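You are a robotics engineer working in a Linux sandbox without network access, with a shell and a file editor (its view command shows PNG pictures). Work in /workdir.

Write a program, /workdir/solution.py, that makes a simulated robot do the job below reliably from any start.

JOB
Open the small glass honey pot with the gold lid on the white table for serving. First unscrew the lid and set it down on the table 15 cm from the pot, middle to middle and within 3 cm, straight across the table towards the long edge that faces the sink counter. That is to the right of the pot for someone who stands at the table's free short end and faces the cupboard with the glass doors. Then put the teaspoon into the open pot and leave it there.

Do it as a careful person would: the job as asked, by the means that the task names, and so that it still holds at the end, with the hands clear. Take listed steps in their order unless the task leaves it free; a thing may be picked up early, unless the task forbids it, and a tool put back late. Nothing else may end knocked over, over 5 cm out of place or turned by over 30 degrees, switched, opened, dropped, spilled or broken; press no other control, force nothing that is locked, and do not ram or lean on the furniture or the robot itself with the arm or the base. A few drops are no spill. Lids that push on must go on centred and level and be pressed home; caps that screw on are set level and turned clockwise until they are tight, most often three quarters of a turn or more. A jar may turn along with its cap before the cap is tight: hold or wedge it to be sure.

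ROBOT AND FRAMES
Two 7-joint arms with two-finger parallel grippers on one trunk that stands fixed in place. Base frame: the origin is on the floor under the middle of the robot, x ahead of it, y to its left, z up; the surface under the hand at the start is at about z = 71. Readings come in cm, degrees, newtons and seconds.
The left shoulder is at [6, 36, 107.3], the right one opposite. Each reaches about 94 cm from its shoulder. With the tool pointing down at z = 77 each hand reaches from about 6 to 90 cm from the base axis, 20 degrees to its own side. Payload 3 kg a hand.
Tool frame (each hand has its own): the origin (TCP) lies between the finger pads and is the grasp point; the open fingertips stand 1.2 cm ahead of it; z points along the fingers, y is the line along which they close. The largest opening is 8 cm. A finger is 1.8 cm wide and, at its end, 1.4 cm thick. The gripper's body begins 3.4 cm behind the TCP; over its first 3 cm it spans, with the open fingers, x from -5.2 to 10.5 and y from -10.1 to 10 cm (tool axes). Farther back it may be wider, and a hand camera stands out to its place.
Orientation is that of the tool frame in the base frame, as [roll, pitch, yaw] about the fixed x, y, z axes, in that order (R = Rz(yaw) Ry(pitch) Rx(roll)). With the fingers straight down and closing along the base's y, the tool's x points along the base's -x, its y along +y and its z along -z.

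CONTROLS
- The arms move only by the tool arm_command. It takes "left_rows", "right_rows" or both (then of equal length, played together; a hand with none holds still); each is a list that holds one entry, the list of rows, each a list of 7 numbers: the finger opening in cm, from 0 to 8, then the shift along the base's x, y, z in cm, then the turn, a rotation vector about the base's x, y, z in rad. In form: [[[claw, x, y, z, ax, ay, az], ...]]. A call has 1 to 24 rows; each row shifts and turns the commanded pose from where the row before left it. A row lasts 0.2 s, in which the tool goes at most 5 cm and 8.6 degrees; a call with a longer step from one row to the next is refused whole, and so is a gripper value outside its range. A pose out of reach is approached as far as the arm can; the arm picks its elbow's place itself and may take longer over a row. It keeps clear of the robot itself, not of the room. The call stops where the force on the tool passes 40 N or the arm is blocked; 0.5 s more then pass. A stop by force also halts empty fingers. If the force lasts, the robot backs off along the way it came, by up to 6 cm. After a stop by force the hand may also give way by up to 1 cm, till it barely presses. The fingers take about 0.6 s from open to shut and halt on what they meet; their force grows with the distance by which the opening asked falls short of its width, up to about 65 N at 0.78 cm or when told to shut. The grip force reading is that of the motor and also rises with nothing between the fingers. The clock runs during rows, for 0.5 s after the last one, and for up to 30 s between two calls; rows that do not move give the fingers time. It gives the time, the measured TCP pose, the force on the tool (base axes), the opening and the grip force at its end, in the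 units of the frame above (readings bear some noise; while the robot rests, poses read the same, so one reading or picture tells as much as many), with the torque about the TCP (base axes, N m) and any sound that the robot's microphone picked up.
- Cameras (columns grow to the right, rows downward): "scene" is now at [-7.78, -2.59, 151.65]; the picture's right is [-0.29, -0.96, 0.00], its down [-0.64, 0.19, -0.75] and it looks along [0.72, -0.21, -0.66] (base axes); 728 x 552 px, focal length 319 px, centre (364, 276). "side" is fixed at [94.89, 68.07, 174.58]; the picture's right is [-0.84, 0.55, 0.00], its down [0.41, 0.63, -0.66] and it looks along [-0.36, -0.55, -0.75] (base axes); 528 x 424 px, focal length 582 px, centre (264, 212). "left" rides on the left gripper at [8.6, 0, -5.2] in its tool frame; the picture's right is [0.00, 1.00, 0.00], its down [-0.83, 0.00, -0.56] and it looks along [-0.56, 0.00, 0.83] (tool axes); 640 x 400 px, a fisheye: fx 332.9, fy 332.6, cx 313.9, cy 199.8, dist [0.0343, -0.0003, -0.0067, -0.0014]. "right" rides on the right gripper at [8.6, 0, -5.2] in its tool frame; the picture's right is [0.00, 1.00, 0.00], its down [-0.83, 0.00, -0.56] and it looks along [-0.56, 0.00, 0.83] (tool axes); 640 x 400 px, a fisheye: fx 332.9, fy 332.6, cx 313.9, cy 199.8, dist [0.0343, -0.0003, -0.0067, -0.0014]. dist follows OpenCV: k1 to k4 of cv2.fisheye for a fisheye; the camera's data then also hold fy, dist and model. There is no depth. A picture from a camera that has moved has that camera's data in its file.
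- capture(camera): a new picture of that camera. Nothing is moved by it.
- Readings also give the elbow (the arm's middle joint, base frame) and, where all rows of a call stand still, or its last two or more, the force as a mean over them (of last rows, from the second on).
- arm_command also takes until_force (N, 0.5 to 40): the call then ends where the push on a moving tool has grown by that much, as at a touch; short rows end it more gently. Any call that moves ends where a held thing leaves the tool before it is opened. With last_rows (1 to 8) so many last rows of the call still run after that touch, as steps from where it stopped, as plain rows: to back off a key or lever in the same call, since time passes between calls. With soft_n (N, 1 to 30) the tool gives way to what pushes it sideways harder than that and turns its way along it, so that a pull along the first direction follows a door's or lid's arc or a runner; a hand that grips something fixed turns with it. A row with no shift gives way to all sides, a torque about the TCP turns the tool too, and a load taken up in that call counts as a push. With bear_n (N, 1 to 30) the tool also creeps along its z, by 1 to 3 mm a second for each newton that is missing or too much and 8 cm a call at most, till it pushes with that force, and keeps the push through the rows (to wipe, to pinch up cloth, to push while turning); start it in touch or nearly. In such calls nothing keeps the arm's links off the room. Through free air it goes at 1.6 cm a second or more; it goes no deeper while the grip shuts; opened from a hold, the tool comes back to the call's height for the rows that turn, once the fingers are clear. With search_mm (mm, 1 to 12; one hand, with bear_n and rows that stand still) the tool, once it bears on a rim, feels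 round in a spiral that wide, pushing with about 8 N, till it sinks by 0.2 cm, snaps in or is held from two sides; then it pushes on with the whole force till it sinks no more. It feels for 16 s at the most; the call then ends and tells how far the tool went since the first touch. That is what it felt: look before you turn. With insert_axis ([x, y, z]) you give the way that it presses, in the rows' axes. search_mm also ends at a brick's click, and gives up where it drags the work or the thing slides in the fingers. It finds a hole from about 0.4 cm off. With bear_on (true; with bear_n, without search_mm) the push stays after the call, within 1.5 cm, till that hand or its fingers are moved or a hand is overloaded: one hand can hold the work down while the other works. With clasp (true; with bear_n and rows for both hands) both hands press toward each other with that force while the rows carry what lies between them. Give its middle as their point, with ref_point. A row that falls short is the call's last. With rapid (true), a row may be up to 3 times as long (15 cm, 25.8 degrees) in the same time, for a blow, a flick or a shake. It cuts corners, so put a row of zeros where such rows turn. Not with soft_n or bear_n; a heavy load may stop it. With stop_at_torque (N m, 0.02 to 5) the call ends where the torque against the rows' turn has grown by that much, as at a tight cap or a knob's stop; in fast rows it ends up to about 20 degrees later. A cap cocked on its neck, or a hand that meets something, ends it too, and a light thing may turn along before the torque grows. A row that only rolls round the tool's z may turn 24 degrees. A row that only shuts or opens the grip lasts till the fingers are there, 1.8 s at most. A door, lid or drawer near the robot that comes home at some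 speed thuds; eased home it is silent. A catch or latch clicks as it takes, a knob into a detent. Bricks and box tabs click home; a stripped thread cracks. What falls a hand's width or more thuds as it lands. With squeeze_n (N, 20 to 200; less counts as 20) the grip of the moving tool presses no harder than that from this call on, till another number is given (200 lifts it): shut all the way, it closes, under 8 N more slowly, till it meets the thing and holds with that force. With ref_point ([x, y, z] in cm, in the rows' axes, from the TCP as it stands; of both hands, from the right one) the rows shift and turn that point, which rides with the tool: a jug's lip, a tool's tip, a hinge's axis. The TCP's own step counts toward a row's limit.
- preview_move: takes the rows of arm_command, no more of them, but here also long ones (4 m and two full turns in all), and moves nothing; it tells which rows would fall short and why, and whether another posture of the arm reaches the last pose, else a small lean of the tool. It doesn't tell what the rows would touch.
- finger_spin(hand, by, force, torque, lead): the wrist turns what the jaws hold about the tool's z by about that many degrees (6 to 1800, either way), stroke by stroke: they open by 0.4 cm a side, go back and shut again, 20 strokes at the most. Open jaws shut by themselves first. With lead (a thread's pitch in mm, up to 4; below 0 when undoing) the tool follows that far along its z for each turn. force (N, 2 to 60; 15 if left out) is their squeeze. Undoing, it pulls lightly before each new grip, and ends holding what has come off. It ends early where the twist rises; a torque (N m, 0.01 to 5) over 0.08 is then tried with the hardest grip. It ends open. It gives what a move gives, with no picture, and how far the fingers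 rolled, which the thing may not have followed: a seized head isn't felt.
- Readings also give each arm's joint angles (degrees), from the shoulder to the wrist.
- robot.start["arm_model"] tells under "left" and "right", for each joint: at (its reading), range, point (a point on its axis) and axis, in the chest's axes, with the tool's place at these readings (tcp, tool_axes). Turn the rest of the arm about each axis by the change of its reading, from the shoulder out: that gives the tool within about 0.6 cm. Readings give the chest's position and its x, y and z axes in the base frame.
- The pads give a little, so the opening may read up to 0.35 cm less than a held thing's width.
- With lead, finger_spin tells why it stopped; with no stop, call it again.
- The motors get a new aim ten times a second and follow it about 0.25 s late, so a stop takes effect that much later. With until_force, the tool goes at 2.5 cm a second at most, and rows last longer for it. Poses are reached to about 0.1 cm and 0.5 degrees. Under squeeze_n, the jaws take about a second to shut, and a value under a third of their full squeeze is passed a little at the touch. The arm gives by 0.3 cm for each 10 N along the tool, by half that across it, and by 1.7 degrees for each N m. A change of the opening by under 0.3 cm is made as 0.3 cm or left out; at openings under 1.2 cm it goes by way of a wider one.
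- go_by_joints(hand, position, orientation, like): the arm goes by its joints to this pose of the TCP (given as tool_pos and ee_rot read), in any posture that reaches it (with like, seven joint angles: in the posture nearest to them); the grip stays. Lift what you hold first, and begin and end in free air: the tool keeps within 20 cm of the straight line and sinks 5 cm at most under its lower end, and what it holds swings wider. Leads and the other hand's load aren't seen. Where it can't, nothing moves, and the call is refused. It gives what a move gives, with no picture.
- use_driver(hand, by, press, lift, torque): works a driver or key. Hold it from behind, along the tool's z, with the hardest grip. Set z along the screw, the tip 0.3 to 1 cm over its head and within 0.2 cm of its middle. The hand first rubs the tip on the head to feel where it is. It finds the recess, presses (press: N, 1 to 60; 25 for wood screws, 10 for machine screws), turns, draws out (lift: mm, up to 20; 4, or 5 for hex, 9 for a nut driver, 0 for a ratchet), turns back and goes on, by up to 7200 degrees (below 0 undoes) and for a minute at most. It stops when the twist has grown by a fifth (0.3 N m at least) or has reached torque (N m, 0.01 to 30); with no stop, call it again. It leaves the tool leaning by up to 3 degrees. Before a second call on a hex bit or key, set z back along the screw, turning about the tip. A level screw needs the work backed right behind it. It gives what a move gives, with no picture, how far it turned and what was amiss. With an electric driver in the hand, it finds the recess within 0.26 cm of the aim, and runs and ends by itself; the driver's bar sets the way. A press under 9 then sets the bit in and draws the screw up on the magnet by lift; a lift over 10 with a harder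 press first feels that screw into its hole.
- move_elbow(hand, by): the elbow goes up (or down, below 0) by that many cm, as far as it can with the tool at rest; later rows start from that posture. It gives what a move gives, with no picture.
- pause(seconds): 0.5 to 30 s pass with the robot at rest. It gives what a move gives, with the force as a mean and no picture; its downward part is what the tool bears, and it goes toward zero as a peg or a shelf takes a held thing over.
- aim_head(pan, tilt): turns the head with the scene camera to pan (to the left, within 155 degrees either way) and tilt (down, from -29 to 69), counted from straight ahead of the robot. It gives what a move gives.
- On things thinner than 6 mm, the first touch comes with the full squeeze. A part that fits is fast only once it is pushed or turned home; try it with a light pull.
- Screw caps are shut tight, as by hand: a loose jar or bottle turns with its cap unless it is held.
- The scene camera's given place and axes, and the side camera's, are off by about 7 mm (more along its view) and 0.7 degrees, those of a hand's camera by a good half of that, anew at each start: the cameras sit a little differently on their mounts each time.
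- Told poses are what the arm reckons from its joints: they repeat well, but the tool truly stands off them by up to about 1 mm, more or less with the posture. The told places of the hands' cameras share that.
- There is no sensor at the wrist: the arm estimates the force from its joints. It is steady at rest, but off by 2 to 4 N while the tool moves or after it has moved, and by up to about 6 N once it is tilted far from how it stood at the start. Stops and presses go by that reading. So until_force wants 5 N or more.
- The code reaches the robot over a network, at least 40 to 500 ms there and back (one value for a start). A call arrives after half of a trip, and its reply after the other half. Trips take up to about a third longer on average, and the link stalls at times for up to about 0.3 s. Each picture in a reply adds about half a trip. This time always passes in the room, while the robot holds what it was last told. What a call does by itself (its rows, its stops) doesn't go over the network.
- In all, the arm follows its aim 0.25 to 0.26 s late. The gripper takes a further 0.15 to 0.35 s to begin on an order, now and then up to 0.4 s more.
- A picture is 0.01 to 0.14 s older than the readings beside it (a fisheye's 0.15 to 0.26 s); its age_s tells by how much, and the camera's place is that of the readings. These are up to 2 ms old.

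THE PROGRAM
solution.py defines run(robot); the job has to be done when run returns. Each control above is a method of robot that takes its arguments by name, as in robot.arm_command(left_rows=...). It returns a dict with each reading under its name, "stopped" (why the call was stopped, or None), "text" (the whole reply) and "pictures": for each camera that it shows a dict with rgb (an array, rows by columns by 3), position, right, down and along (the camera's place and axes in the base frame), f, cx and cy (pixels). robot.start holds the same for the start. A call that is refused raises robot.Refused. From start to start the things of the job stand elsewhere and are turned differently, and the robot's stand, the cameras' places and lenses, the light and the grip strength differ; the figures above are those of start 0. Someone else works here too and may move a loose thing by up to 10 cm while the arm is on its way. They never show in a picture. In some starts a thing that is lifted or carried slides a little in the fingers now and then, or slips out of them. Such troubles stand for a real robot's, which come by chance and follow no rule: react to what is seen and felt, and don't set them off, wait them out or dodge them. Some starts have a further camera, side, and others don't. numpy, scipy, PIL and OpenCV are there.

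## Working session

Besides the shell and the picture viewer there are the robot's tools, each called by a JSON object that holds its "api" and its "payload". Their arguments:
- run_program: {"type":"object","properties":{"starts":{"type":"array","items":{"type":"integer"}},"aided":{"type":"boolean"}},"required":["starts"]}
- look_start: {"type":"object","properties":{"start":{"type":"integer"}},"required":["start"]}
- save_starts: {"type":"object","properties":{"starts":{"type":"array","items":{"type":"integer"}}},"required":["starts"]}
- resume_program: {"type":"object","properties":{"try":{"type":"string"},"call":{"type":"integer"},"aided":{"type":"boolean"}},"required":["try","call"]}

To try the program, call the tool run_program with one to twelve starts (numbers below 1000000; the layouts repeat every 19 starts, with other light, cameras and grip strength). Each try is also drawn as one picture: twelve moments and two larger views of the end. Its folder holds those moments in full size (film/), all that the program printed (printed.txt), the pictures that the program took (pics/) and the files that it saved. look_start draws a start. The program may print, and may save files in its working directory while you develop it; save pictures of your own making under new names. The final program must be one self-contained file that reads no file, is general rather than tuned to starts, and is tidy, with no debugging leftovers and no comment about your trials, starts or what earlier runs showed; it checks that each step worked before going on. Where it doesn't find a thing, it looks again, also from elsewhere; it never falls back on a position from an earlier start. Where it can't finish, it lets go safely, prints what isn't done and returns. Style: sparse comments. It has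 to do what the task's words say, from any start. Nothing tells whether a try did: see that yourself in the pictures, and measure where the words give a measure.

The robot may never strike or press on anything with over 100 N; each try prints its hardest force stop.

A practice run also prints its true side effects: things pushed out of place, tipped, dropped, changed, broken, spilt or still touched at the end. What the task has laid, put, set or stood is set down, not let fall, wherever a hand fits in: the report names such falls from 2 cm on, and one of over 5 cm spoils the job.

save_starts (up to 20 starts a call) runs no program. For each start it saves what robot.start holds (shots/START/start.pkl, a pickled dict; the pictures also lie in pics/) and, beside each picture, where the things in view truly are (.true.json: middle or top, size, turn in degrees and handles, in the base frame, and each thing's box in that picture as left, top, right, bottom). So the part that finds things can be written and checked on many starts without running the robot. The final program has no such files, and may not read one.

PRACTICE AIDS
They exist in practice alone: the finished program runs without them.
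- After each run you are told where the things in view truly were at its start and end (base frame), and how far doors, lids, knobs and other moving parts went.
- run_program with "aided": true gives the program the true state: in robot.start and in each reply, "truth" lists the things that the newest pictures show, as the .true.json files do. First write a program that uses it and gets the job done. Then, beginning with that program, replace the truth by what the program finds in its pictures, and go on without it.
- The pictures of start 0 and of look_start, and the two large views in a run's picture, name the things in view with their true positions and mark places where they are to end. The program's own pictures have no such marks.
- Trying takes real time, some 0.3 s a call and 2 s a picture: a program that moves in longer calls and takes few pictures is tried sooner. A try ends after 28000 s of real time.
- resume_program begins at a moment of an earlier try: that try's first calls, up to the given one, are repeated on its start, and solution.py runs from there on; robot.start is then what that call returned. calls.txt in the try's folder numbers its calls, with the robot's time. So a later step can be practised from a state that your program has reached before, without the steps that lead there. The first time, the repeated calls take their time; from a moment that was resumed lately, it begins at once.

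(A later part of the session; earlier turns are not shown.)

```bash
cd /workdir; sed -n 520,900p solution.py
```

```text
    ways = np.tile(SPOON_WAYS[front], (2, 1))
    edges = Edges(pic, 0.8, 1.5), Edges(pic, 2.0, 1.5)

    def score(seats, rough):
        slide, droop, sway, skew = seats.T[..., None]
        points = held_point(outline, slide, droop)
        tangents = held_point(outline + ways, slide, droop) - points
        points[..., 1] += sway + skew * (outline[:, 0] - 4)
        return edges[rough].mean_along(p + points @ R.T, tangents @ R.T, 0.8) - 0.003 * np.abs(droop[:, 0])

    seat, value = best_of(score, np.array([-0.5, 17, 0, 0]), lattice((2.5, 0.1), (27, 1.5), (0.4, 0.1), (0, 1)),
                          lattice((0.05, 0.05), (0.75, 0.75), (0.04, 0.04), (0.04, 0.02)))
    return seat[:2], value


def spoon_in_pot(pic, pot):
    """How clearly a handle rises from the pot's floor and leans on its rim: a narrow ridge, seen from its side."""
    turn, twist, out = choices(np.arange(0, 360, 2.0), [-60, -30, 0, 30, 60], [-2.6, -1.3, 0, 1.3])
    foot = np.append(pot, TABLE + POT_FLOOR) + out[:, None] * heading(turn + twist)
    way = unit(np.append(pot, TABLE + POT_H) + (RIM_R - 0.3) * heading(turn) - foot)[:, None]
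    line = foot[:, None] + np.linspace(7, 13.2, 16)[:, None] * way
    across = np.cross(unit(line - pic["position"]), way)
    plain, across = np.linalg.norm(across, axis=-1).min(1) > 0.5, unit(across)
    light, edges = np.log(blur(balanced(pic), 0.6).mean(2) + 0.15), Edges(pic, 0.7)
    left, middle, right = (sample(pic, line + k * across, light)[0] for k in (-0.55, 0, 0.55))
    ridge = np.clip(np.maximum(np.minimum(left, right) - middle, middle - np.maximum(left, right)) / 0.08, -0.5, 1)
    flanks = [np.maximum(edges.along(line + k * across, way), edges.along(line + 2 * k * across, way)) for k in (-0.15, 0.15)]
    return ((ridge + np.minimum(*flanks)).mean(1) * plain).max() / 2


# Spheres (x, y, z, radius) in the tool's axes: slab, motor, camera and its strut, flange.
HAND = np.array([[x, y, z, 2.0] for x, z in ((0, -5.5), (-0.8, -8.3), (0.8, -8.3)) for y in np.linspace(-8.3, 8.3, 7)]
                + [[-3.4, 0, -6.3, 1.9], [9.2, 0, -6.7, 2.1], [5.5, 0, -8.5, 1.3], [0, 0, -13, 4.5], [0, 0, -17.5, 4.5]])
LID_HELD = np.array([[x, 0, 0.6, 1.5] for x in (-1.4, 1.4)])
CLUTTER_TOP, STAGE_Z = TABLE + 13, TABLE + 30
Plan = namedtuple("Plan", "cost side path joints index")


def fingers(opening):
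    y = np.asarray(opening, float)[..., None] / 2
    y = np.array([-1, 1] * 2) * (y + [0.7, 0.7, 1.4, 1.4])
    return np.stack(np.broadcast_arrays(0.0, y, [0.4, 0.4, -2, -2], [0.9, 0.9, 1.3, 1.3]), -1)


def joined(*parts):
    lead = np.broadcast_shapes(*[np.shape(part)[:-2] for part in parts])
    return np.concatenate([np.broadcast_to(part, lead + np.shape(part)[-2:]) for part in parts], -2)


def placed(spheres, p, R):
    centres = p[..., None, :] + spheres[..., :3] @ np.swapaxes(R, -1, -2)
    return np.concatenate([centres, np.broadcast_to(spheres[..., 3:], centres.shape[:-1] + (1,))], -1)


def links(points):
    """Spheres along the forearm, from an arm's joint points."""
    elbow, wrist, flange = points[..., 3:4, :], points[..., 4:5, :], points[..., 6:7, :]
    centres = np.concatenate([elbow + (wrist - elbow) * np.linspace(0, 1, 6)[:, None], (wrist + flange) / 2, flange], -2)
    return np.concatenate([centres, np.broadcast_to(np.array([5.8] * 6 + [5.3, 4.6])[:, None], centres[..., :1].shape)], -1)


def body(arm, q):
    p, R, points, _ = arm.fk(q)
    return joined(placed(HAND, p, R), links(points))[0]


def finely(paths, step=5.0, turn=20.0):
    parts = [paths[..., :1, :]]
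    for k in range(paths.shape[-2] - 1):
        a, b = paths[..., k:k + 1, :], paths[..., k + 1:k + 2, :]
        n = math.ceil(max(np.linalg.norm((b - a)[..., :3], axis=-1).max() / step, np.linalg.norm((b - a)[..., 3:], axis=-1).max() / turn, 1))
        parts.append(a + (b - a) * np.arange(1, n + 1)[:, None] / n)
    return np.concatenate(parts, -2)


def staging(poses):
    """Poses above the given ones that are high and near enough to swing to and from."""
    return pose(poses[..., :2] * np.minimum(1, 74 / gap(poses, (0, 0)))[..., None], STAGE_Z, poses[..., 3], poses[..., 4])


def staged(*keys):
    keys = np.broadcast_arrays(*keys)
    return np.stack([staging(keys[0]), *keys], -2)


def crowding(clearance, wanted):
    return 3 * np.clip(1 - clearance / wanted, 0, 1) ** 2 + 20 * (clearance < 0.1) + 5 * np.maximum(-clearance, 0)


def beside(across, above):
    """Distance from an upright prism, given those from its side and from its top."""
    return np.hypot(np.maximum(across, 0), np.maximum(above, 0)) + np.minimum(np.maximum(across, above), 0)


def pot_shape(pot):
    return [(*pot[:2], POT_R, TABLE + LID_TOP)]


def lid_shape(lid):
    return [(*lid[:2], LID_R, TABLE + LID_H)]


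def spoon_shape(spoon):
    return [(*(spoon[:2] + u * heading(spoon[2])[:2]), r, TABLE + h)
            for u, r, h in ((-6, 0.9, 0.3), (-3.5, 0.9, 0.5), (-1, 0.9, 0.9), (1.5, 0.9, 1.3), (3.8, 1.5, 1.4), (5.6, 1.5, 1.4))]


class Planner:
    def __init__(self, arms, table, grid, taken):
        self.arms, self.table, self.grid = arms, table, grid
        self.free = (ndimage.distance_transform_edt(~taken) if taken.any() else np.full(taken.shape, 200.0)) * grid.cell - 2.5

    def room(self, pts):
        """How far points are from the clutter, seen from above."""
        i = np.clip(np.rint((pts[..., :2] - self.grid.low) / self.grid.cell).astype(int), 0, np.array(self.free.shape) - 1)
        return self.free[i[..., 0], i[..., 1]]

    def nearness(self, spheres, things, tcp):
        """Cost of passing the clutter and the things; one that the TCP is right over is being worked on."""
        z, radius = spheres[..., 2], spheres[..., 3]
        cost = crowding((beside(self.room(spheres), z - CLUTTER_TOP) - radius).min((1, 2)) + 1, 4)
        clear = np.full(len(spheres), 99.0)
        for x, y, r, top in things:
            d = (beside(np.hypot(spheres[..., 0] - x, spheres[..., 1] - y) - r, z - top) - radius).min(2)
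            clear = np.minimum(clear, np.where((gap(tcp, (x, y)) < 2) & (top > TABLE + 5), 99, d).min(1))
        return cost + crowding(clear, 2.5)

    def plans(self, paths, cost, things, front, sides=SIDES, other=None, most=250):
        """The paths (n, key poses, 5) that an arm can follow, best first. front: spheres for the
        fingers and what they hold. other: spheres of the other arm, if it isn't at rest."""
        fine = finely(paths, 6.0, 25.0)
        p, R = fine[..., :3], axes_of(fine)
        front = np.broadcast_to(front, (len(paths),) + front.shape[-2:])
        found = []
        for side in sides:
            arm, z = self.arms[side], R[..., 2]
            out = p - 20.7 * z - arm.shoulder
            along = (out * z).sum(-1)
            stretch = np.hypot(along, np.linalg.norm(out - along[..., None] * z, axis=-1) - 8.8).max(1)
            rough = cost + (np.maximum(stretch - 66, 0) / 3) ** 2
            keep = np.flatnonzero(stretch < 71.5)
            keep = keep[np.argsort(rough[keep])[:20 * most]]
            if not len(keep):
                continue
            spheres = placed(joined(HAND, front[keep])[:, None], p[keep], R[keep])
            lowest = (spheres[..., :len(HAND), 2] - spheres[..., :len(HAND), 3]).min((1, 2))
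            extra = self.nearness(spheres, things, p[keep]) + 50 * (lowest < TABLE + 0.2)
            best = np.argsort(rough[keep] + extra)[:most]
            keep, extra, spheres = keep[best], extra[best], spheres[best]
            strain, joints, points = self.follow(arm, p[keep], R[keep])
            forearm = links(points)
            extra += strain + self.nearness(forearm, things, p[keep] + 99) + crowding((forearm[..., 2] - forearm[..., 3]).min((1, 2)) - TABLE, 2)
            them = body(self.arms[OTHER[side]], self.arms[OTHER[side]].rest) if other is None else other
            for i in np.flatnonzero(cost[keep] + extra < 60):
                mine = joined(spheres[i], forearm[i]).reshape(-1, 4)
                apart = (cdist(mine[:, :3], them[:, :3]) - mine[:, 3:] - them[:, 3]).min()
                found.append(Plan(cost[keep[i]] + extra[i] + crowding(apart, 2.5), side, paths[keep[i]], joints[i], keep[i]))
        return sorted(found, key=lambda plan: plan.cost)

    @staticmethod
    def follow(arm, p, R):
        """Tracks each path with three postures of the wrist and keeps the one with the least strain."""
        n, count = p.shape[:2]
        q = np.radians(np.tile([[0, 25, 0, 105, 0, 55, 0], [0, 40, 0, 100, 130, 55, 0], [0, 40, 0, 100, -130, 55, 0]], (n, 1)))
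        p, R = np.repeat(p, 3, 0), np.repeat(R, 3, 0)
        q[:, 0] = arm.axis[0, 2] * np.radians(bearing(p[:, 0] - 20 * R[:, 0, :, 2] - arm.shoulder))
        Q = arm.fk(q)[1]
        q[:, 6] = np.sign(arm.axis[6] @ arm.R0[:, 2]) * np.radians(bearing(np.einsum("nij,ni->nj", Q, R[:, 0, :, 0])))
        track, points, fine = [], [], np.ones(3 * n, bool)
        for k in range(count):
            q, there, pts = arm.ik(p[:, k], R[:, k], q, 3 if k else 14)
            fine &= there
            track.append(q)
            points.append(pts)
        track, points = np.stack(track, 1), np.stack(points, 1)
        middle = (track[..., 6].max(1) + track[..., 6].min(1) - arm.low[6] - arm.high[6]) / 2
        track[..., 6] -= 2 * np.pi * np.rint(middle / (2 * np.pi))[:, None]
        margin = np.degrees(np.minimum(track - arm.low, arm.high - track).min(1))
        low, high = np.degrees(track.min(1)), np.degrees(np.abs(track).max(1))
        strain = ((np.maximum(20 - margin, 0) / 10) ** 2).sum(1) + (np.maximum(48 - low[:, 3], 0) / 8) ** 2
        strain += (np.maximum(15 - low[:, 5], 0) / 20) ** 2 + (high[:, 2] / 40) ** 2
        strain += 99 * (~fine | (margin.min(1) < 3) | (np.abs(np.diff(track, axis=1)).max((1, 2)) > 1))
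        best = 3 * np.arange(n) + strain.reshape(n, 3).argmin(1)
        return strain[best], track[best], points[best]

    def spots(self, near, things, space, step=5.0):
        """Places on the table with so much space around them, nearest first."""
        xy = Grid((35, -45), (95, 45), step).xy.reshape(-1, 2)
        clear = np.min([self.table.margin(xy), self.room(xy)] + [gap(xy, t) - t[2] for t in things], 0)
        xy = xy[clear > space]
        return xy[np.argsort(gap(xy, near))]

    def looking(self, point, z, things, earlier):
        """Plans that bring a hand's camera nearly over a point, away from where earlier pictures were taken."""
        azimuth, back = choices(np.arange(0, 360, 30.0), [5, 12, 20])
        eye = pose(point + back[:, None] * heading(azimuth)[:, :2], z + 27, azimuth, 26 - np.degrees(np.arctan2(back, 27)))
        cost = back / 8 + np.abs(azimuth - 180) / 200 + sum(np.maximum(22 - gap(eye, pic["position"]), 0) / 3 for pic in earlier)
        return self.plans(staged(moved(eye, -axes_of(eye) @ [8.6, 0, -5.2])), cost, things, fingers(8))

    def opening(self, pot, goal, things):
        """Plans for the hand that holds the pot, where it stands or nearer, and the one that takes the lid off."""
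        spots = self.spots(pot, things, 8)
        spots = spots[np.max([gap(spots, arm.shoulder) for arm in self.arms.values()], 0) < 76]
        pairs = []
        for work in [pot[:2], *spots[:40]]:
            way = gap(work, pot)
            if way and pairs and min(pair[0] for pair in pairs) < 4.5 + 0.12 * way:
                break
            first, turn = choices(np.arange(-120, 121, 15.0), np.arange(-60, 61, 15.0) if way else [0.0])
            at = lambda xy, back, z, azimuth: pose(xy - back * heading(azimuth)[:, :2], z, azimuth, HOLD_LEAN)
            paths = staged(at(pot[:2], 12, TABLE + 18, first), at(pot[:2], 9, HOLD_Z, first), at(pot[:2], HOLD_SHORT, HOLD_Z, first),
                           at(work, HOLD_SHORT, HOLD_Z, first + turn))
            front = joined(fingers(8), [[x, 0, HOLD_SHORT, POT_R] for x in (-4, 2)])
            tried = {}
            for hold in self.plans(paths, np.abs(turn) / 60 + (1.5 + 0.12 * way if way else 0), things, front, most=80):
                if hold.cost < 25 and len(tried) < 8 and tried.setdefault((hold.side, hold.path[-1, 3]), hold) is hold:
                    pairs += [(hold.cost + top.cost, hold, top) for top in self.unscrewing(hold, work, goal, things)[:1]]
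        return sorted(pairs, key=lambda pair: pair[0])

    def unscrewing(self, hold, work, goal, things):
        ring = work + 14 * heading(np.arange(0, 360, 30))[:, :2]
        spots = np.concatenate([[goal[:2]], ring[(self.table.margin(ring) > 8) & (self.room(ring) > 6)]])
        way = finely(hold.path[2:], 2.0)
        swept = placed(joined(HAND, fingers(8), [[-4, 0, 0, POT_R]]), way[:, :3], axes_of(way)).reshape(-1, 4)
        clear = (beside(cdist(spots, swept[:, :2]) - LID_R, swept[:, 2] - TABLE - LID_H) - swept[:, 3]).min(1)
        for thing in things:
            clear = np.minimum(clear, gap(spots, thing) - thing[2] - LID_R)
        i, begin, lean, turn = choices(np.arange(len(spots)), [-45, -30, -15], [-25, 30], [-60, 0, 60])
        azimuth = hold.path[-1, 3] + 180 * (lean > 0) + begin
        top, end = TABLE + LID_TOP + 0.2, azimuth + STROKE
        paths = staged(pose(work, top + 7, azimuth, lean), pose(work, top, azimuth, lean), pose(work, top, end, lean),
                       pose(work, top + 4, end, lean), pose(spots[i], top + 3, end + turn, lean),
                       pose(spots[i], TABLE + LID_H + 0.2, end + turn, lean))
        cost = 1.5 * (i > 0) + crowding(clear[i], 2.5) + np.abs(turn) / 200
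        return self.plans(paths, cost, things + pot_shape(work), joined(fingers(7), LID_HELD), [OTHER[hold.side]],
                          body(self.arms[hold.side], hold.joints[-1]), 60)

    def lid_carry(self, lid, goal, things):
        azimuth, lean, turn, height = choices(np.arange(0, 360, 15.0), [-20, 0, 20, 35], [-45, 0, 45], [2.0, 12.0])
        z = TABLE + 0.25 + tip_drop(lean)
        paths = staged(pose(lid, z + 10, azimuth, lean), pose(lid, z, azimuth, lean), pose(lid, z + height, azimuth, lean),
                       pose(goal, z + height, azimuth + turn, lean), pose(goal, z, azimuth + turn, lean))
        cost = np.abs(turn) / 200 + height / 8 + np.abs(lean - 15) / 60
        return self.plans(paths, cost, things, joined(fingers(8), LID_HELD))

    def exposure(self, paths):
        """For how long these paths hold the spoon where it could bounce off the table or into the clutter."""
        fine = finely(paths)
        middle, ahead = (fine[..., :3] + axes_of(fine) @ held_point([u, 0, 1]) for u in (0, 1))
        height = middle[..., 2] - TABLE
        landings = np.array([middle, middle - 0.9 * height[..., None] * (ahead - middle)])
        space = np.minimum(self.table.margin(landings), self.room(landings) + 5).min(0)
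        steps = np.diff(fine, axis=1)
        seconds = np.maximum(np.linalg.norm(steps[..., :3], axis=-1) / 15, np.linalg.norm(steps[..., 3:], axis=-1) / 35)
        return ((np.clip(1 - space / (5 + 0.6 * height), 0, 2) ** 2 + height / 200)[:, 1:] * seconds).sum(1)

    def standing(self, spoons, pot, things, before=None):
        """Plans that take a lying spoon by the handle, carry it low, turn it upright and lower it into the pot.
        before: the cost of getting each of many spoons to lie there; these are planned more roughly."""
        rough = before is not None
        ring = pot[:2] + 15 * heading(np.arange(0, 360, 45))[:, :2]
        i, turn, k, onward, skew = choices(np.arange(len(spoons)), np.arange(-240, 241, 30.0 if rough else 15.0),
                                           [-1] if rough else np.arange(-1, 8), [0.5] if rough else [0.1, 0.5], [0] if rough else [-10, 0, 10])
        take = spoon_grasp(spoons[i], HANDLE, skew, TAKE_LEAN)
        end = pose(pot, 0, take[:, 3] + turn, TAKE_LEAN - 90)
        end = moved(end, np.append(pot[:2], TABLE + POT_FLOOR + 2) - end[:, :3] - axes_of(end) @ held_point([5, 0, 0.9]))
        low = pose(np.where(k[:, None] < 0, take[:, :2], ring[k]), take[:, 2] + 3, take[:, 3] + 0.4 * turn * (k >= 0), TAKE_LEAN)
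        via = pose(low[:, :2] + onward[:, None] * (end - low)[:, :2], TABLE + 19, (low[:, 3] + end[:, 3]) / 2, TAKE_LEAN - 45)
        paths = staged(moved(take, UP * 9), take, moved(take, UP * 3), low, via, moved(end, UP * (POT_H + 2)), end)
        cost = np.abs(turn) / 200 + np.abs(skew) / 6 + gap(low, take) / 50 + 2.5 * self.exposure(paths[:, 3:7])
        front = joined(fingers(2.6), [[*held_point([u, 0, 1]), r] for u, r in ((-6, 0.6), (0, 0.6), (3.5, 1.3), (5.8, 1.3))])
        return [plan._replace(index=i[plan.index]) for plan in self.plans(paths, cost + (before[i] if rough else 0), things, front, most=500)]

    def shifting(self, spoon, pot, things):
        """Plans that lay the spoon down where it can be taken by the handle, with the cost of that."""
        spots = self.spots(spoon, things, 8, 6.0)
        spots = spots[(np.min([gap(spots, arm.shoulder) for arm in self.arms.values()], 0) < 82) & (self.table.margin(spots) > 10)][:16]
        i, yaw = choices(np.arange(len(spots)), np.arange(0, 360, 30.0))
        targets = np.column_stack([spots[i], yaw])
        later = {}
        for plan in self.standing(targets, pot, things, gap(targets, spoon) / 15) if len(targets) else []:
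            later.setdefault(plan.index, plan.cost)
        later = np.array(list(later.items())[:30]).reshape(-1, 2)
        u, facing, skew, lean = choices([-5.6, HANDLE, -1.5, 0.8, 4.5], [0, 180], [-45, -30, -15, 0, 15, 30, 45], [-20, 0, 20, 35, 48])
        takes = spoon_grasp(spoon, u, facing + skew, lean)
        axis = spoon[2] + skew
        lying = np.array([-6.3, -3, 0, 3.5, 5.8]) - u[:, None]
        held = (spoon[:2] + u[:, None] * heading(spoon[2])[:2])[:, None] + lying[..., None] * heading(axis)[:, None, :2]
        held = (np.concatenate([held, np.full_like(held[..., :1], TABLE + 1)], -1) - takes[:, None, :3]) @ axes_of(takes)
        front = joined(fingers(spoon_opening(u, skew)), np.concatenate([held, np.ones_like(held[..., :1])], -1))
        effort = (skew / 28) ** 2 + 1.0 * (u > 3) + 1.0 * (u < -5) + 0.4 * (u < -3)
        grasps = self.plans(staged(moved(takes, UP * 9), takes), effort, things, front, most=150)[:14]
        if not grasps or not len(later):
            return []
        routes = np.array([[0, 2.2], [-9, 2.2], [9, 2.2], [-16, 2.2], [16, 2.2], [0, 12]])
        g, t, spin, route = choices([plan.index for plan in grasps], np.arange(len(later)), [0, 1], np.arange(len(routes)))
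        aside, height = routes[route].T
        target = targets[later[t, 0].astype(int)]
        turn = (target[:, 2] - axis[g]) % 360 - 360 * spin
        put = spoon_grasp(target, u[g], facing[g], lean[g])
        put[:, 3] = takes[g, 3] + turn
        middle = (takes[g, :2] + put[:, :2]) / 2 + aside[:, None] * heading(bearing(put - takes[g]) + 90)[:, :2]
        via = pose(middle, takes[g, 2] + height, takes[g, 3] + turn / 5, lean[g])
        lift = UP * height[:, None]
        paths = staged(moved(takes[g], UP * 9), takes[g], moved(takes[g], lift), via, moved(put, lift), put)
        cost = 1.5 + effort[g] + later[t, 1] + np.abs(turn) / 150 + height / 6 + np.abs(aside) / 20
        cost += np.clip(1 - self.table.margin(middle) / 10, 0, 3) ** 2 * 4
        return self.plans(paths, cost, things, front[g], most=400)


SURVEY = {"left": pose((48, 17), 112, 180, -6), "right": pose((48, -17), 112, 180, -6)}


class Hitch(Exception):
    """A step did not go as planned."""


class Lost(Hitch):
    """A thing was looked for everywhere and not found."""


class Bot:
    """Moves the hands through poses and takes pictures with their mounting errors removed."""

    def __init__(self, robot):
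        self.robot, self.now = robot, dict(robot.start)
        self.arms = {side: Arm(robot.start, side) for side in SIDES}
        self.claw = {side: min(8.0, float(self.read(side, "gripper_width"))) for side in SIDES}
        self.aim = dict(REST)
        self.shots = {side: [(robot.start["pictures"][side], *self.frame(side))] for side in SIDES}
        self.mount = {side: np.zeros(6) for side in SIDES}
        self.trail = {side: [] for side in SIDES}
        self.busy = set(SIDES)

    def call(self, name, **args):
        try:
            reply = getattr(self.robot, name)(**args)
        except self.robot.Refused as refusal:
            raise Hitch(f"{name} was refused: {refusal}") from refusal
        self.now.update(reply)
        return reply

    def read(self, side, name):
        return np.array(self.now[f"{side}_{name}"], float)

    def frame(self, side):
        return self.read(side, "tool_pos"), Rot.from_euler("xyz", self.read(side, "ee_rot"), degrees=True).as_matrix()

    def place(self, side):
        p, R = self.frame(side)
        azimuth = self.aim[side][3] + wrap(bearing(R[:, 1]) + 90 - self.aim[side][3])
        return pose(p, p[2], azimuth, math.degrees(math.atan2(R[2, 0], -R[2, 2])))

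    def holds(self, side):
        return self.read(side, "gripper_width") > 0.06

    def picture(self, side):
        pic = self.call("capture", camera=side)["pictures"][side]
        if self.claw[side] == 8 and len(self.shots[side]) < 4:
            self.shots[side].append((pic, *self.frame(side)))
            error = mount_error(self.shots[side])
            self.mount[side] = self.mount[side] if error is None else error
        return shifted(pic, *self.frame(side), self.mount[side])

    def rows(self, side, keys, step, turn, braced=False):
        way = finely(np.array([self.aim[side] if braced else self.place(side), *keys]), step, turn)
        R = axes_of(way)
        R[0] = R[0] if braced else self.frame(side)[1]
        turns = Rot.from_matrix(R[1:] @ R[:-1].transpose(0, 2, 1)).as_rotvec()
        return np.column_stack([np.full(len(turns), self.claw[side]), np.diff(way[:, :3], axis=0), turns]).tolist()

    def play(self, side, rows, **options):
        for i in range(0, len(rows), 24):
            stopped = self.call("arm_command", **{side + "_rows": [rows[i:i + 24]]}, **options)["stopped"]
            if stopped:
                return stopped

    def go(self, side, *keys, step=3.0, turn=7.0, braced=False, **options):
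        """braced: the hand is under load, so the rows start from its last aim, not from where it is."""
        stopped = self.play(side, self.rows(side, keys, step, turn, braced), **options)
        self.aim[side] = keys[-1]
```

```bash
cd /workdir; sed -n 900,1300p solution.py
```

```text
        self.aim[side] = keys[-1]
        miss = np.abs(self.place(side) - keys[-1])
        if stopped or (miss > [1, 1, 1, 6, 6]).any():
            raise Hitch(stopped or f"the {side} hand fell short")

    def carry(self, side, *keys, **options):
        """Like go, for a hand that holds something; it keeps the way back."""
        for key in keys:
            self.go(side, key, **options)
            self.trail[side].append(key)
            if not self.holds(side):
                raise Hitch(f"the {side} hand has lost its hold")

    def land(self, side, key, slack=0.3):
        """Lowers the hand until it touches at about this pose; tells how far above the pose it stopped."""
        self.go(side, moved(key, UP * (slack + 1)), step=2.0)
        for _ in range(3):
            self.play(side, self.rows(side, [moved(key, -UP * 0.6)], 0.12, 2.0), until_force=6)
            self.aim[side] = self.place(side)
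            if self.aim[side][2] < key[2] + slack:
                break
        return self.aim[side][2] - key[2]

    def grip(self, side, opening):
        if opening != self.claw[side]:
            self.claw[side] = float(opening)
            self.play(side, [[self.claw[side], 0, 0, 0, 0, 0, 0]])
        self.aim[side] = self.place(side)
        self.trail[side] = [] if opening else [self.aim[side]]
        return self.read(side, "gripper_width")

    def swing(self, side, key, joints):
        angles = Rot.from_matrix(axes_of(key)).as_euler("xyz", degrees=True)
        try:
            stopped = self.call("go_by_joints", hand=side, position=key[:3].tolist(), orientation=angles.tolist(),
                                like=np.degrees(joints).tolist())["stopped"]
        except Hitch:
            return False
        self.aim[side] = key
        self.busy.add(side)
        return not stopped

    def can_follow(self, side, keys):
        rows = self.rows(side, keys, 15.0, 30.0)[:24]
        return "every row is in reach" in self.call("preview_move", **{side + "_rows": [rows]})["text"]

    def let_go(self, side):
        self.grip(side, min(8.0, self.read(side, "gripper_width") + 1.8))

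    def put_back(self, side):
        """Takes what the hand holds back along its way to where it was gripped."""
        trail = self.trail[side]
        if self.holds(side) and np.abs(self.place(side) - trail[0])[:3].max() > 0.6:
            with suppress(Hitch):
                self.go(side, *trail[:0:-1], moved(trail[0], UP * 0.4), step=1.5)
            self.play(side, self.rows(side, trail[:1], 0.2, 4.0), until_force=8)
        self.let_go(side)

    def withdraw(self, side):
        """Backs the hand away from whatever it stands at, and raises it."""
        here = self.place(side)
        if here[2] < STAGE_Z - 3:
            back = -axes_of(here)[:, 2]
            away = moved(here, back * 9 if here[4] > 70 else back * 2 if here[4] < -30 else UP * 2)
            above = pose(away, max(away[2], TABLE + 18), *away[3:])
            self.play(side, self.rows(side, [away], 1.5, 7.0))
            self.play(side, self.rows(side, [above, staging(above)], 4.0, 7.0))


LID_LEVELS = TABLE + LID_TOP - LID_H / 2, TABLE + LID_H / 2
# The least scores at which a thing counts as seen.
SPOON_SURE, STILL_SURE, HELD_SURE, STANDING_SURE, POT_SURE, MOUTH_SURE = 0.48, 0.36, 0.32, 0.58, 0.53, 0.24


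class Job:
    def __init__(self, robot):
        self.bot = Bot(robot)
        self.table = self.planner = self.pot = self.lid = self.spoon = None
        self.capped, self.off_table, self.served = True, False, False
        self.tried, self.ruled_out, self.spoon_trail = [], [], []

    def goal(self):
        return self.pot + LID_AWAY * self.table.right[:2]

    def things(self, pot=True, lid=True, spoon=True):
        return ((pot_shape(self.pot) if pot else []) + (lid_shape(self.lid) if lid and not self.capped else [])
                + (spoon_shape(self.spoon) if spoon and self.spoon is not None else []))

    def undone(self):
        steps = {"unscrewing the lid": not self.capped,
                 "setting the lid beside the pot": not self.capped and gap(self.lid, self.goal()) < 2.5,
                 "putting the teaspoon into the pot": self.served}
        return [name for name, done in steps.items() if not done]

    def begin(self, plans):
        """Brings a hand to the start of the best plan that it can follow; plans like earlier ones come later."""
        def cost(plan):
            alike = [old for old in self.tried if old.side == plan.side and old.path.shape == plan.path.shape
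                     and (np.abs(wrap(old.path - plan.path)) < [3, 3, 3, 20, 10]).all()]
            return plan.cost + 3 * len(alike)

        plans = [plan for plan in plans if plan.cost < 20]
        for _ in range(min(8, len(plans))):
            plan = min(plans, key=cost)
            self.tried.append(plan)
            if not self.bot.trail[OTHER[plan.side]]:
                self.rest(OTHER[plan.side])
            self.bot.withdraw(plan.side)
            if self.bot.swing(plan.side, plan.path[0], plan.joints[0]) and self.bot.can_follow(plan.side, plan.path[1:]):
                return plan
        raise Hitch("no safe way to get there")

    def rest(self, side):
        if side in self.bot.busy:
            self.bot.withdraw(side)
            if self.bot.swing(side, REST[side], self.bot.arms[side].rest):
                self.bot.busy.discard(side)

    def let_go(self):
        """Sets down what the hands still hold, the upper hand first."""
        for side in sorted(SIDES, key=lambda side: self.bot.place(side)[4]):
            if self.bot.trail[side]:
                self.bot.put_back(side)
                self.rest(side)

    def overview(self):
        for side in SIDES:
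            self.rest(side)
        for side in SIDES:
            self.bot.swing(side, SURVEY[side], self.bot.arms[side].rest)
            self.bot.grip(side, 8)
        self.bot.call("aim_head", pan=-5, tilt=48)
        return [self.bot.picture(side) for side in SIDES] + [self.bot.call("capture", camera="scene")["pictures"]["scene"]]

    def look(self, point, z=TABLE, earlier=()):
        plan = self.begin(self.planner.looking(point, z, self.things(), earlier))
        self.bot.grip(plan.side, 8)
        self.bot.go(plan.side, plan.path[1], step=4.0)
        return self.bot.picture(plan.side)

    def views_of_pot(self, first, count):
        """The given picture, then new ones, each from another side."""
        pics = [first]
        yield first
        while len(pics) < count:
            pics.append(self.look(self.pot, TABLE + 6, pics))
            yield pics[-1]

    def lid_in(self, pics):
        """The middle of the best lid in the pictures, on the pot or on the table; None if there is none."""
        fits = [(*fit(z), "dist" in pic) for pic in pics for fit in lids(pic) for z in LID_LEVELS]
        fits = [(misfit + 0.1 * (not close), middle) for middle, misfit, close in fits
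                if misfit < 0.17 and (self.table is None or self.table.margin(middle) > 0)]
        return min(fits, key=lambda fit: fit[0])[1] if fits else None

    def sweep(self):
        xy = Grid((48, -36), (95, 45), 18.0).xy.reshape(-1, 2)
        return sorted(xy[self.table.margin(xy) > -4], key=lambda point: gap(point, self.pot))

    def survey(self):
        pics = self.overview()
        lid = self.lid_in(pics)
        if lid is None:
            raise Lost("no lid in view")
        self.pot = self.lid = lid[:2]
        self.table = Table(pics, lid)
        grid = Grid((20, -70), (140, 60), 0.5)
        self.planner = Planner(self.bot.arms, self.table, grid, np.zeros(grid.xy.shape[:2], bool))
        with suppress(Hitch):
            self.find_spoon(self.likely_spoons(pics))
        self.planner = Planner(self.bot.arms, self.table, grid, clutter(pics[:2], self.table, grid, self.things()))

    def likely_spoons(self, pics):
        return [spoon for _, spoon in spoons_in(pics, self.table, (70, 0), 45)[:3]]

    def spoon_hints(self, first):
        yield from first
        yield from self.likely_spoons(self.overview())
        yield from self.sweep()

    def find_spoon(self, hints):
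        self.spoon = None
        for hint in self.spoon_hints(hints):
            with suppress(Hitch):
                pic = self.look(hint[:2])
                found = [spoon_near(pic, spoon, 0.6, 6) for _, spoon in spoons_in([pic], self.table, hint, 18)[:4]]
                found = [(score - 0.1 * sum(gap(spoon, old) < 2 for old in self.ruled_out), spoon) for spoon, score in found]
                score, spoon = max(found, key=lambda f: f[0], default=(0, None))
                if score > SPOON_SURE:
                    self.spoon, self.off_table = spoon, False
                    return
        self.ruled_out, self.off_table = [], True
        raise Lost("the teaspoon is nowhere to be seen")

    def find_lid(self, pic):
        lid = self.lid_in([pic])
        for point in [self.lid, None, *self.sweep()]:
            if lid is not None:
                break
            with suppress(Hitch):
                point = self.lid_in(self.overview()) if point is None else point
                lid = None if point is None else self.lid_in([self.look(point[:2])])
        if lid is None:
            raise Lost("the lid is nowhere to be seen")
        return lid

    def find_pot(self, first):
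        for pic in self.views_of_pot(first, 4):
            pot, score = pot_near(pic, self.pot, 11)
            if score > POT_SURE:
                return pot, pic
        raise Lost("the open pot is nowhere to be seen")

    def review(self):
        """Looks at how things stand."""
        pic = self.look(self.pot if self.capped or gap(self.lid, self.pot) > 20 else (2 * self.pot + self.lid) / 3, TABLE + 6)
        lid = self.find_lid(pic)
        self.lid, self.capped = lid[:2], lid[2] > TABLE + 5
        if self.capped:
            self.pot = self.lid
        else:
            self.pot, pic = self.find_pot(pic)
            self.served = self.off_table and any(spoon_in_pot(view, self.pot) > STANDING_SURE for view in self.views_of_pot(pic, 6))

    def sight_lid(self, side, expected):
        """How far the lid is from where a hand on its way to it expects it."""
        lid = self.lid_in([self.bot.picture(side)])
        if lid is None or gap(lid, expected) > 1.5 or (lid[2] > TABLE + 5) != self.capped:
            raise Hitch("the lid is not where it was")
        return np.append(lid[:2] - expected[:2], 0)

    def open_pot(self):
        bot, things = self.bot, self.things(pot=False)
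        hold = self.begin([hold._replace(cost=cost) for cost, hold, _ in self.planner.opening(self.pot, self.goal(), things)])
        side, (_, high, low, grip, work) = hold.side, hold.path
        bot.grip(side, 8)
        shift = np.zeros(3)
        for key in (high, low, low + (grip - low) / 3):
            bot.go(side, moved(key, shift), step=2.5)
            shift = self.sight_lid(side, self.pot)
        bot.go(side, moved(grip, shift), step=1.5, until_force=12)
        if abs(bot.grip(side, 0) - 2 * POT_R) > 0.5:
            raise Hitch("the pot is not in the jaws")
        self.pot = self.lid = self.pot + shift[:2]
        if gap(work, grip) > 1 or work[3] != grip[3]:
            bot.carry(side, moved(bot.aim[side], UP * 0.4), moved(work, UP * 0.4), step=2.0)
            bot.go(side, work, step=0.2)
        here = bot.place(side)
        under = here[:2] + HOLD_SHORT * heading(here[3])[:2]
        hold = hold._replace(path=np.array([*hold.path[:3], moved(grip, shift), here]), joints=[np.radians(bot.read(side, "joint angles"))])
        top = self.begin(self.planner.unscrewing(hold, under, self.goal(), things))
        self.unscrew(top, under)
        self.set_lid(top.side, *top.path[4:])

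    def unscrew(self, plan, under):
        """Turns the lid stroke by stroke, until a light pull finds it free."""
        bot, side = self.bot, plan.side
        tension = lambda: bot.read(OTHER[side], "contact_force")[2] - bot.read(side, "contact_force")[2]
        bot.grip(side, 7.6)
        bot.go(side, plan.path[1])
        first, last = moved(plan.path[2:4], self.sight_lid(side, under) / 2)
        bot.go(side, moved(first, UP * 2))
        bot.go(side, first, step=1.0, until_force=12)
        for _ in range(12):
            if abs(bot.grip(side, 0) - 2 * LID_R) > 0.5:
                raise Hitch("the lid is not in the jaws")
            last = moved(last, UP * 0.04)
            bot.go(side, last, turn=5.0, braced=True)
            bot.trail[side] = [last]
            slack = tension()
            bot.go(side, moved(last, UP * 0.85), step=0.22, braced=True)
            if tension() - slack < 10:
                with suppress(Hitch):
                    return bot.carry(side, moved(last, UP * 2), step=0.4, until_force=15)
            if not bot.holds(side):
                raise Hitch("the lid has slipped from the jaws")
            bot.go(side, last, step=0.3, braced=True)
            bot.grip(side, 7.6)
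            bot.go(side, pose(first, last[2], *first[3:]), turn=8.0)
        raise Hitch("the lid does not come off")

    def set_lid(self, side, *keys):
        self.bot.carry(side, *keys[:-1])
        if self.bot.land(side, keys[-1], 0.5) > 1.5:
            raise Hitch("something lies under the lid")
        self.bot.let_go(side)
        self.lid, self.capped = keys[-1][:2], False
        self.rest(side)

    def move_lid(self):
        plan = self.begin(self.planner.lid_carry(self.lid, self.goal(), self.things(lid=False)))
        bot, side = self.bot, plan.side
        bot.grip(side, 8)
        bot.go(side, plan.path[1])
        take, lift = moved(plan.path[2:4], self.sight_lid(side, self.lid))
        bot.go(side, moved(take, UP * 2))
        bot.go(side, take, step=0.2, until_force=8)
        if abs(bot.grip(side, 0) - 2 * LID_R) > 0.5:
            raise Hitch("the lid is not in the jaws")
        self.set_lid(side, lift, *plan.path[4:])

    def take_spoon(self, plan, flat):
        """Follows the plan down to the lying spoon, looking on the way, and lifts it. Tells the pose that gripped it.
        flat: it must not roll onto its side in the jaws."""
        bot, side, take = self.bot, plan.side, plan.path[2]
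        along = (take[:2] - self.spoon[:2]) @ heading(self.spoon[2])[:2]
        bot.grip(side, spoon_opening(along, (take[3] - self.spoon[2] + 90) % 180 - 90))
        for height in (9, 3):
            bot.go(side, moved(take, UP * height))
            spoon, score = spoon_near(bot.picture(side), self.spoon, 1.2, 9, whole=False)
            if score < STILL_SURE:
                self.ruled_out.append(self.spoon)
                raise Hitch("the teaspoon is not where it lay")
            take = pose(ridden(take[:2], self.spoon, spoon), take[2], take[3] + spoon[2] - self.spoon[2], take[4])
            self.spoon = spoon
        if bot.land(side, take) > 0.3:
            raise Hitch("something lies under the fingers")
        if bot.grip(side, 0) < 0.4 * flat or not bot.holds(side):
            raise Hitch("the teaspoon is not in the jaws as it should be")
        self.ruled_out = []
        bot.carry(side, pose(take, plan.path[3, 2], *take[3:]), step=1.5)
        return take

    def move_spoon(self):
        """Stands the spoon in the pot; one that lies badly for that is first laid down another way."""
        self.find_spoon(self.spoon_trail if self.spoon is None else [self.spoon])
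        things = self.things(spoon=False)
        direct = self.planner.standing(self.spoon[None], self.pot, things)
        indirect = [] if direct and direct[0].cost < 5 else self.planner.shifting(self.spoon, self.pot, things)
        plan = self.begin(direct + indirect)
        to_pot = any(plan is other for other in direct)
        bot, side, take, put = self.bot, plan.side, self.take_spoon(plan, to_pot), plan.path[-1]
        if to_pot:
            self.spoon, self.spoon_trail = None, [self.spoon, plan.path[5], self.pot]
            bot.carry(side, *plan.path[4:7])
            self.insert(side)
        else:
            bot.carry(side, *plan.path[4:6])
            bot.land(side, put)
            bot.let_go(side)
            self.spoon = np.append(ridden(self.spoon[:2], take[[0, 1, 3]], put[[0, 1, 3]]), self.spoon[2] + put[3] - take[3])

    def insert(self, side):
        """Lowers the upright spoon into the pot as it sits in the fingers. These stay above the rim."""
        bot = self.bot
        (slide, droop), score = spoon_held(bot.picture(side), *bot.frame(side))
        if score < HELD_SURE:
            raise Hitch("the teaspoon is not in the hand as it should be")
        upright = pose(self.pot, TABLE, bot.aim[side][3], TAKE_LEAN + droop - 90)
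        bottom = moved(upright, UP * (POT_FLOOR + 2.2) - axes_of(upright) @ held_point([5, 0, 0.9], slide, droop))
        short = max(TABLE + POT_H + 0.3 + tip_drop(upright[4]) - bottom[2], 0)
        if short > 3:
            raise Hitch("the teaspoon has slid too far into the fingers")
        bot.carry(side, moved(bottom, UP * (POT_H + 1)), step=1.5)
        bot.carry(side, moved(bottom, UP * (POT_H - 3.2)), step=0.5, until_force=8)
        if pot_near(bot.picture(side), self.pot, 1.2, MOUTH_RINGS)[1] < MOUTH_SURE:
            raise Hitch("the teaspoon is not in the pot's mouth")
        bot.carry(side, moved(bottom, UP * short), step=0.5, until_force=8)
        bot.grip(side, 2.0)
        self.off_table = True

    def work(self):
        patience = 18
        while patience > 0:
            patience -= 1
            try:
                if self.planner is None:
                    self.survey()
                self.review()
                if self.capped:
                    self.open_pot()
                elif gap(self.lid, self.goal()) > 1.2:
                    self.move_lid()
                elif not self.served:
                    self.move_spoon()
                else:
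                    return
            except Hitch as hitch:
                print(f"Looking again: {hitch}")
                patience -= 4 * isinstance(hitch, Lost)
            self.let_go()


def run(robot):
    job = Job(robot)
    try:
        job.work()
    except Hitch as hitch:
        print(f"Giving up: {hitch}")
    finally:
        with suppress(Hitch):
            job.let_go()
            for side in SIDES:
                job.rest(side)
    print("Not done: " + ", ".join(job.undone()) if job.undone() else "Done.")
```

{"api": "run_program", "payload": {"starts": [1013,1014,1015,1016,1017,1018,1019,2001,2002,2003,2004,2005], "aided": false}}

```text
start 1013: the program ran to its end; ended at 526 s after 349 calls; force stops 0; side effects: none; picture: runs/019_start1013/film.png
truly, at the start (base frame, cm): honey jar middle [73.7, 18.3, 75.8], turned -135.0 degrees; lid middle [73.7, 18.3, 80.2], turned -135.0 degrees; teaspoon middle [73.4, -5.1, 71.7], turned -26.0 degrees; honey jar top [73.7, 18.3, 71.4], turned -135.0 degrees
truly, at the end (base frame, cm): honey jar middle [73.5, 18.3, 75.8], turned -135.0 degrees; lid middle [62.8, 8.0, 71.7], turned 167.0 degrees; work table top [126.2, -39.2, 71.0], turned -135.0 degrees; teaspoon middle [71.5, 1.2, 71.7], turned -19.0 degrees; honey jar top [73.5, 18.3, 71.4], turned -135.0 degrees
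Looking again: the lid is not where it was
Looking again: the lid is not where it was
Looking again: the lid is not where it was
Looking again: the lid is not where it was
Looking again: the lid is not where it was
Looking again: the lid is not where it was
Looking again: the lid is not where it was
Looking again: the lid is not where it was
Looking again: the lid is not where it was
Looking again: the lid is not where it was
Looking again: the lid is not where it was
Looking again: the lid is not where it was
Looking again: the lid is not where it was
Looking again: the lid is not where it was
Looking again: the teaspoon is not where it lay
Not done: putting the teaspoon into the pot

start 1014: the program ran to its end; ended at 282 s after 179 calls; force stops 0; side effects: none; picture: runs/019_start1014/film.png
truly, at the start (base frame, cm): honey jar middle [73.1, -15.7, 75.8], turned -135.0 degrees; lid middle [73.1, -15.7, 80.2], turned -135.0 degrees; work table top [119.2, -46.3, 71.0], turned -135.0 degrees; teaspoon middle [75.7, 9.6, 71.7], turned -128.0 degrees; honey jar top [73.1, -15.7, 71.4], turned -135.0 degrees
truly, at the end (base frame, cm): honey jar middle [73.1, -15.6, 75.8], turned -135.0 degrees; lid middle [62.8, -26.3, 71.7], turned 106.0 degrees; work table top [119.2, -46.3, 71.0], turned -135.0 degrees; teaspoon middle [74.7, -15.2, 78.2], turned -168.0 degrees; honey jar top [73.1, -15.6, 71.4], turned -135.0 degrees
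Done.

start 1015: the program ran to its end; ended at 414 s after 244 calls; force stops 0; side effects: none; picture: runs/019_start1015/film.png
truly, at the start (base frame, cm): honey jar middle [78.7, -2.3, 75.8], turned -135.0 degrees; lid middle [78.7, -2.3, 80.2], turned -135.0 degrees; work table top [122.7, -42.8, 71.0], turned -135.0 degrees; teaspoon middle [79.0, 24.8, 71.7], turned -16.0 degrees; honey jar top [78.7, -2.3, 71.4], turned -135.0 degrees
truly, at the end (base frame, cm): honey jar middle [78.7, -2.3, 75.8], turned -135.0 degrees; lid middle [67.9, -12.8, 71.7], turned 163.0 degrees; work table top [122.7, -42.8, 71.0], turned -135.0 degrees; teaspoon middle [78.4, -2.7, 77.6], turned 89.0 degrees; honey jar top [78.7, -2.3, 71.4], turned -135.0 degrees
Looking again: stopped in row 2 (left hand): the held thing left the tool; the commanded pose is now the measured one
Looking again: the teaspoon is not where it lay
Looking again: the teaspoon is not in the jaws as it should be
Done.

start 1016: the program ran to its end; ended at 244 s after 134 calls; force stops 0; side effects: none; picture: runs/019_start1016/film.png
truly, at the start (base frame, cm): honey jar middle [74.3, -11.8, 75.8], turned -135.0 degrees; lid middle [74.3, -11.8, 80.2], turned -135.0 degrees; work table top [122.7, -49.9, 71.0], turned -135.0 degrees; teaspoon middle [82.5, 11.4, 71.7], turned -28.0 degrees; honey jar top [74.3, -11.8, 71.4], turned -135.0 degrees; plastic cup middle [80.8, -37.0, 76.0], turned -135.0 degrees; plastic cup middle [86.5, -28.5, 76.0], turned -95.0 degrees
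truly, at the end (base frame, cm): honey jar middle [74.4, -11.8, 75.8], turned -135.0 degrees; lid middle [63.4, -22.4, 71.7], turned 166.0 degrees; work table top [122.7, -49.9, 71.0], turned -135.0 degrees; teaspoon middle [74.9, -13.3, 78.2], turned 92.0 degrees; honey jar top [74.4, -11.8, 71.4], turned -135.0 degrees
Done.

start 1017: the program ran to its end; ended at 384 s after 212 calls; force stops 0; side effects: none; picture: runs/019_start1017/film.png
truly, at the start (base frame, cm): honey jar middle [85.5, 5.7, 75.8], turned -135.0 degrees; lid middle [85.5, 5.7, 80.2], turned -135.0 degrees; work table top [126.2, -46.3, 71.0], turned -135.0 degrees; teaspoon middle [89.4, -6.4, 71.7], turned 172.0 degrees; honey jar top [85.5, 5.7, 71.4], turned -135.0 degrees
truly, at the end (base frame, cm): honey jar middle [85.6, 5.9, 75.8], turned -134.0 degrees; lid middle [75.0, -4.6, 71.7], turned 170.0 degrees; work table top [126.2, -46.3, 71.0], turned -135.0 degrees; teaspoon middle [87.0, 6.4, 78.2], turned 175.0 degrees; honey jar top [85.6, 5.9, 71.4], turned -134.0 degrees
Looking again: the teaspoon is not where it lay
Done.

start 1018: the program ran to its end; ended at 231 s after 132 calls; force stops 0; side effects: none; picture: runs/019_start1018/film.png
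truly, at the start (base frame, cm): honey jar middle [74.8, -5.4, 75.8], turned -135.0 degrees; lid middle [74.8, -5.4, 80.2], turned -135.0 degrees; work table top [126.2, -39.2, 71.0], turned -135.0 degrees; teaspoon middle [82.6, 31.0, 71.7], turned 70.0 degrees; honey jar top [74.8, -5.4, 71.4], turned -135.0 degrees
truly, at the end (base frame, cm): honey jar middle [74.8, -5.4, 75.8], turned -135.0 degrees; lid middle [64.4, -16.2, 71.7], turned 165.0 degrees; work table top [126.2, -39.2, 71.0], turned -135.0 degrees; teaspoon middle [74.7, -7.0, 78.2], turned 86.0 degrees; honey jar top [74.8, -5.4, 71.4], turned -135.0 degrees
Done.

start 1019: the program ran to its end; ended at 359 s after 188 calls; force stops 0; side effects: none; picture: runs/019_start1019/film.png
truly, at the start (base frame, cm): honey jar middle [75.0, 24.0, 75.8], turned -135.0 degrees; lid middle [75.0, 24.0, 80.2], turned -135.0 degrees; work table top [122.7, -42.8, 71.0], turned -135.0 degrees; teaspoon middle [87.7, 18.8, 71.7], turned -58.0 degrees; honey jar top [75.0, 24.0, 71.4], turned -135.0 degrees; plastic cup middle [91.9, -26.9, 76.0], turned -95.0 degrees; plastic cup middle [86.3, -35.4, 76.0], turned -135.0 degrees
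truly, at the end (base frame, cm): honey jar middle [74.9, 24.0, 75.8], turned -135.0 degrees; lid middle [64.1, 13.5, 71.7], turned 167.0 degrees; work table top [122.7, -42.8, 71.0], turned -135.0 degrees; teaspoon middle [74.3, 22.6, 78.2], turned 75.0 degrees; honey jar top [74.9, 24.0, 71.4], turned -135.0 degrees
Done.

start 2001: the program ran to its end; ended at 264 s after 170 calls; force stops 0; side effects: none; picture: runs/019_start2001/film.png
truly, at the start (base frame, cm): honey jar middle [73.7, 18.3, 75.8], turned -135.0 degrees; lid middle [73.7, 18.3, 80.2], turned -135.0 degrees; teaspoon middle [73.4, -5.1, 71.7], turned -26.0 degrees; honey jar top [73.7, 18.3, 71.4], turned -135.0 degrees
truly, at the end (base frame, cm): honey jar middle [73.8, 18.2, 75.8], turned -135.0 degrees; lid middle [63.3, 7.2, 71.7], turned 163.0 degrees; work table top [126.2, -39.2, 71.0], turned -135.0 degrees; teaspoon middle [74.4, 19.7, 78.2], turned -104.0 degrees; honey jar top [73.8, 18.2, 71.4], turned -135.0 degrees
Looking again: the teaspoon is not where it lay
Done.

start 2002: the program ran to its end; ended at 294 s after 179 calls; force stops 0; side effects: none; picture: runs/019_start2002/film.png
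truly, at the start (base frame, cm): honey jar middle [73.1, -15.7, 75.8], turned -135.0 degrees; lid middle [73.1, -15.7, 80.2], turned -135.0 degrees; work table top [119.2, -46.3, 71.0], turned -135.0 degrees; teaspoon middle [75.7, 9.6, 71.7], turned -128.0 degrees; honey jar top [73.1, -15.7, 71.4], turned -135.0 degrees
truly, at the end (base frame, cm): honey jar middle [73.1, -15.8, 75.8], turned -135.0 degrees; lid middle [62.6, -26.5, 71.7], turned 109.0 degrees; work table top [119.2, -46.3, 71.0], turned -135.0 degrees; teaspoon middle [74.7, -15.4, 78.2], turned -166.0 degrees; honey jar top [73.1, -15.8, 71.4], turned -135.0 degrees
Done.

start 2003: the program ran to its end; ended at 316 s after 190 calls; force stops 0; side effects: none; picture: runs/019_start2003/film.png
truly, at the start (base frame, cm): honey jar middle [78.7, -2.3, 75.8], turned -135.0 degrees; lid middle [78.7, -2.3, 80.2], turned -135.0 degrees; teaspoon middle [79.0, 24.8, 71.7], turned -16.0 degrees; honey jar top [78.7, -2.3, 71.4], turned -135.0 degrees
truly, at the end (base frame, cm): honey jar middle [78.9, -2.2, 75.8], turned -135.0 degrees; lid middle [68.3, -13.0, 71.7], turned 164.0 degrees; teaspoon middle [78.9, -3.7, 78.2], turned 91.0 degrees; honey jar top [78.9, -2.2, 71.4], turned -135.0 degrees
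Looking again: the teaspoon is not where it lay
Done.

start 2004: the program ran to its end; ended at 233 s after 128 calls; force stops 0; side effects: none; picture: runs/019_start2004/film.png
truly, at the start (base frame, cm): honey jar middle [74.3, -11.8, 75.8], turned -135.0 degrees; lid middle [74.3, -11.8, 80.2], turned -135.0 degrees; teaspoon middle [82.5, 11.4, 71.7], turned -28.0 degrees; honey jar top [74.3, -11.8, 71.4], turned -135.0 degrees; plastic cup middle [80.8, -37.0, 76.0], turned -135.0 degrees
truly, at the end (base frame, cm): honey jar middle [74.4, -11.9, 75.8], turned -136.0 degrees; lid middle [63.7, -22.4, 71.7], turned 164.0 degrees; work table top [122.7, -49.8, 71.0], turned -135.0 degrees; teaspoon middle [74.9, -13.4, 78.2], turned 101.0 degrees; honey jar top [74.4, -11.9, 71.4], turned -136.0 degrees
Done.

start 2005: the program ran to its end; ended at 332 s after 168 calls; force stops 0; side effects: none; picture: runs/019_start2005/film.png
truly, at the start (base frame, cm): honey jar middle [85.5, 5.7, 75.8], turned -135.0 degrees; lid middle [85.5, 5.7, 80.2], turned -135.0 degrees; work table top [126.2, -46.3, 71.0], turned -135.0 degrees; teaspoon middle [89.4, -6.3, 71.7], turned 172.0 degrees; honey jar top [85.5, 5.7, 71.4], turned -135.0 degrees
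truly, at the end (base frame, cm): honey jar middle [85.6, 5.5, 75.8], turned -132.0 degrees; lid middle [74.9, -4.9, 71.7], turned 105.0 degrees; work table top [126.2, -46.3, 71.0], turned -135.0 degrees; teaspoon middle [87.2, 5.7, 78.2], turned -173.0 degrees; honey jar top [85.6, 5.5, 71.4], turned -132.0 degrees
Done.
```

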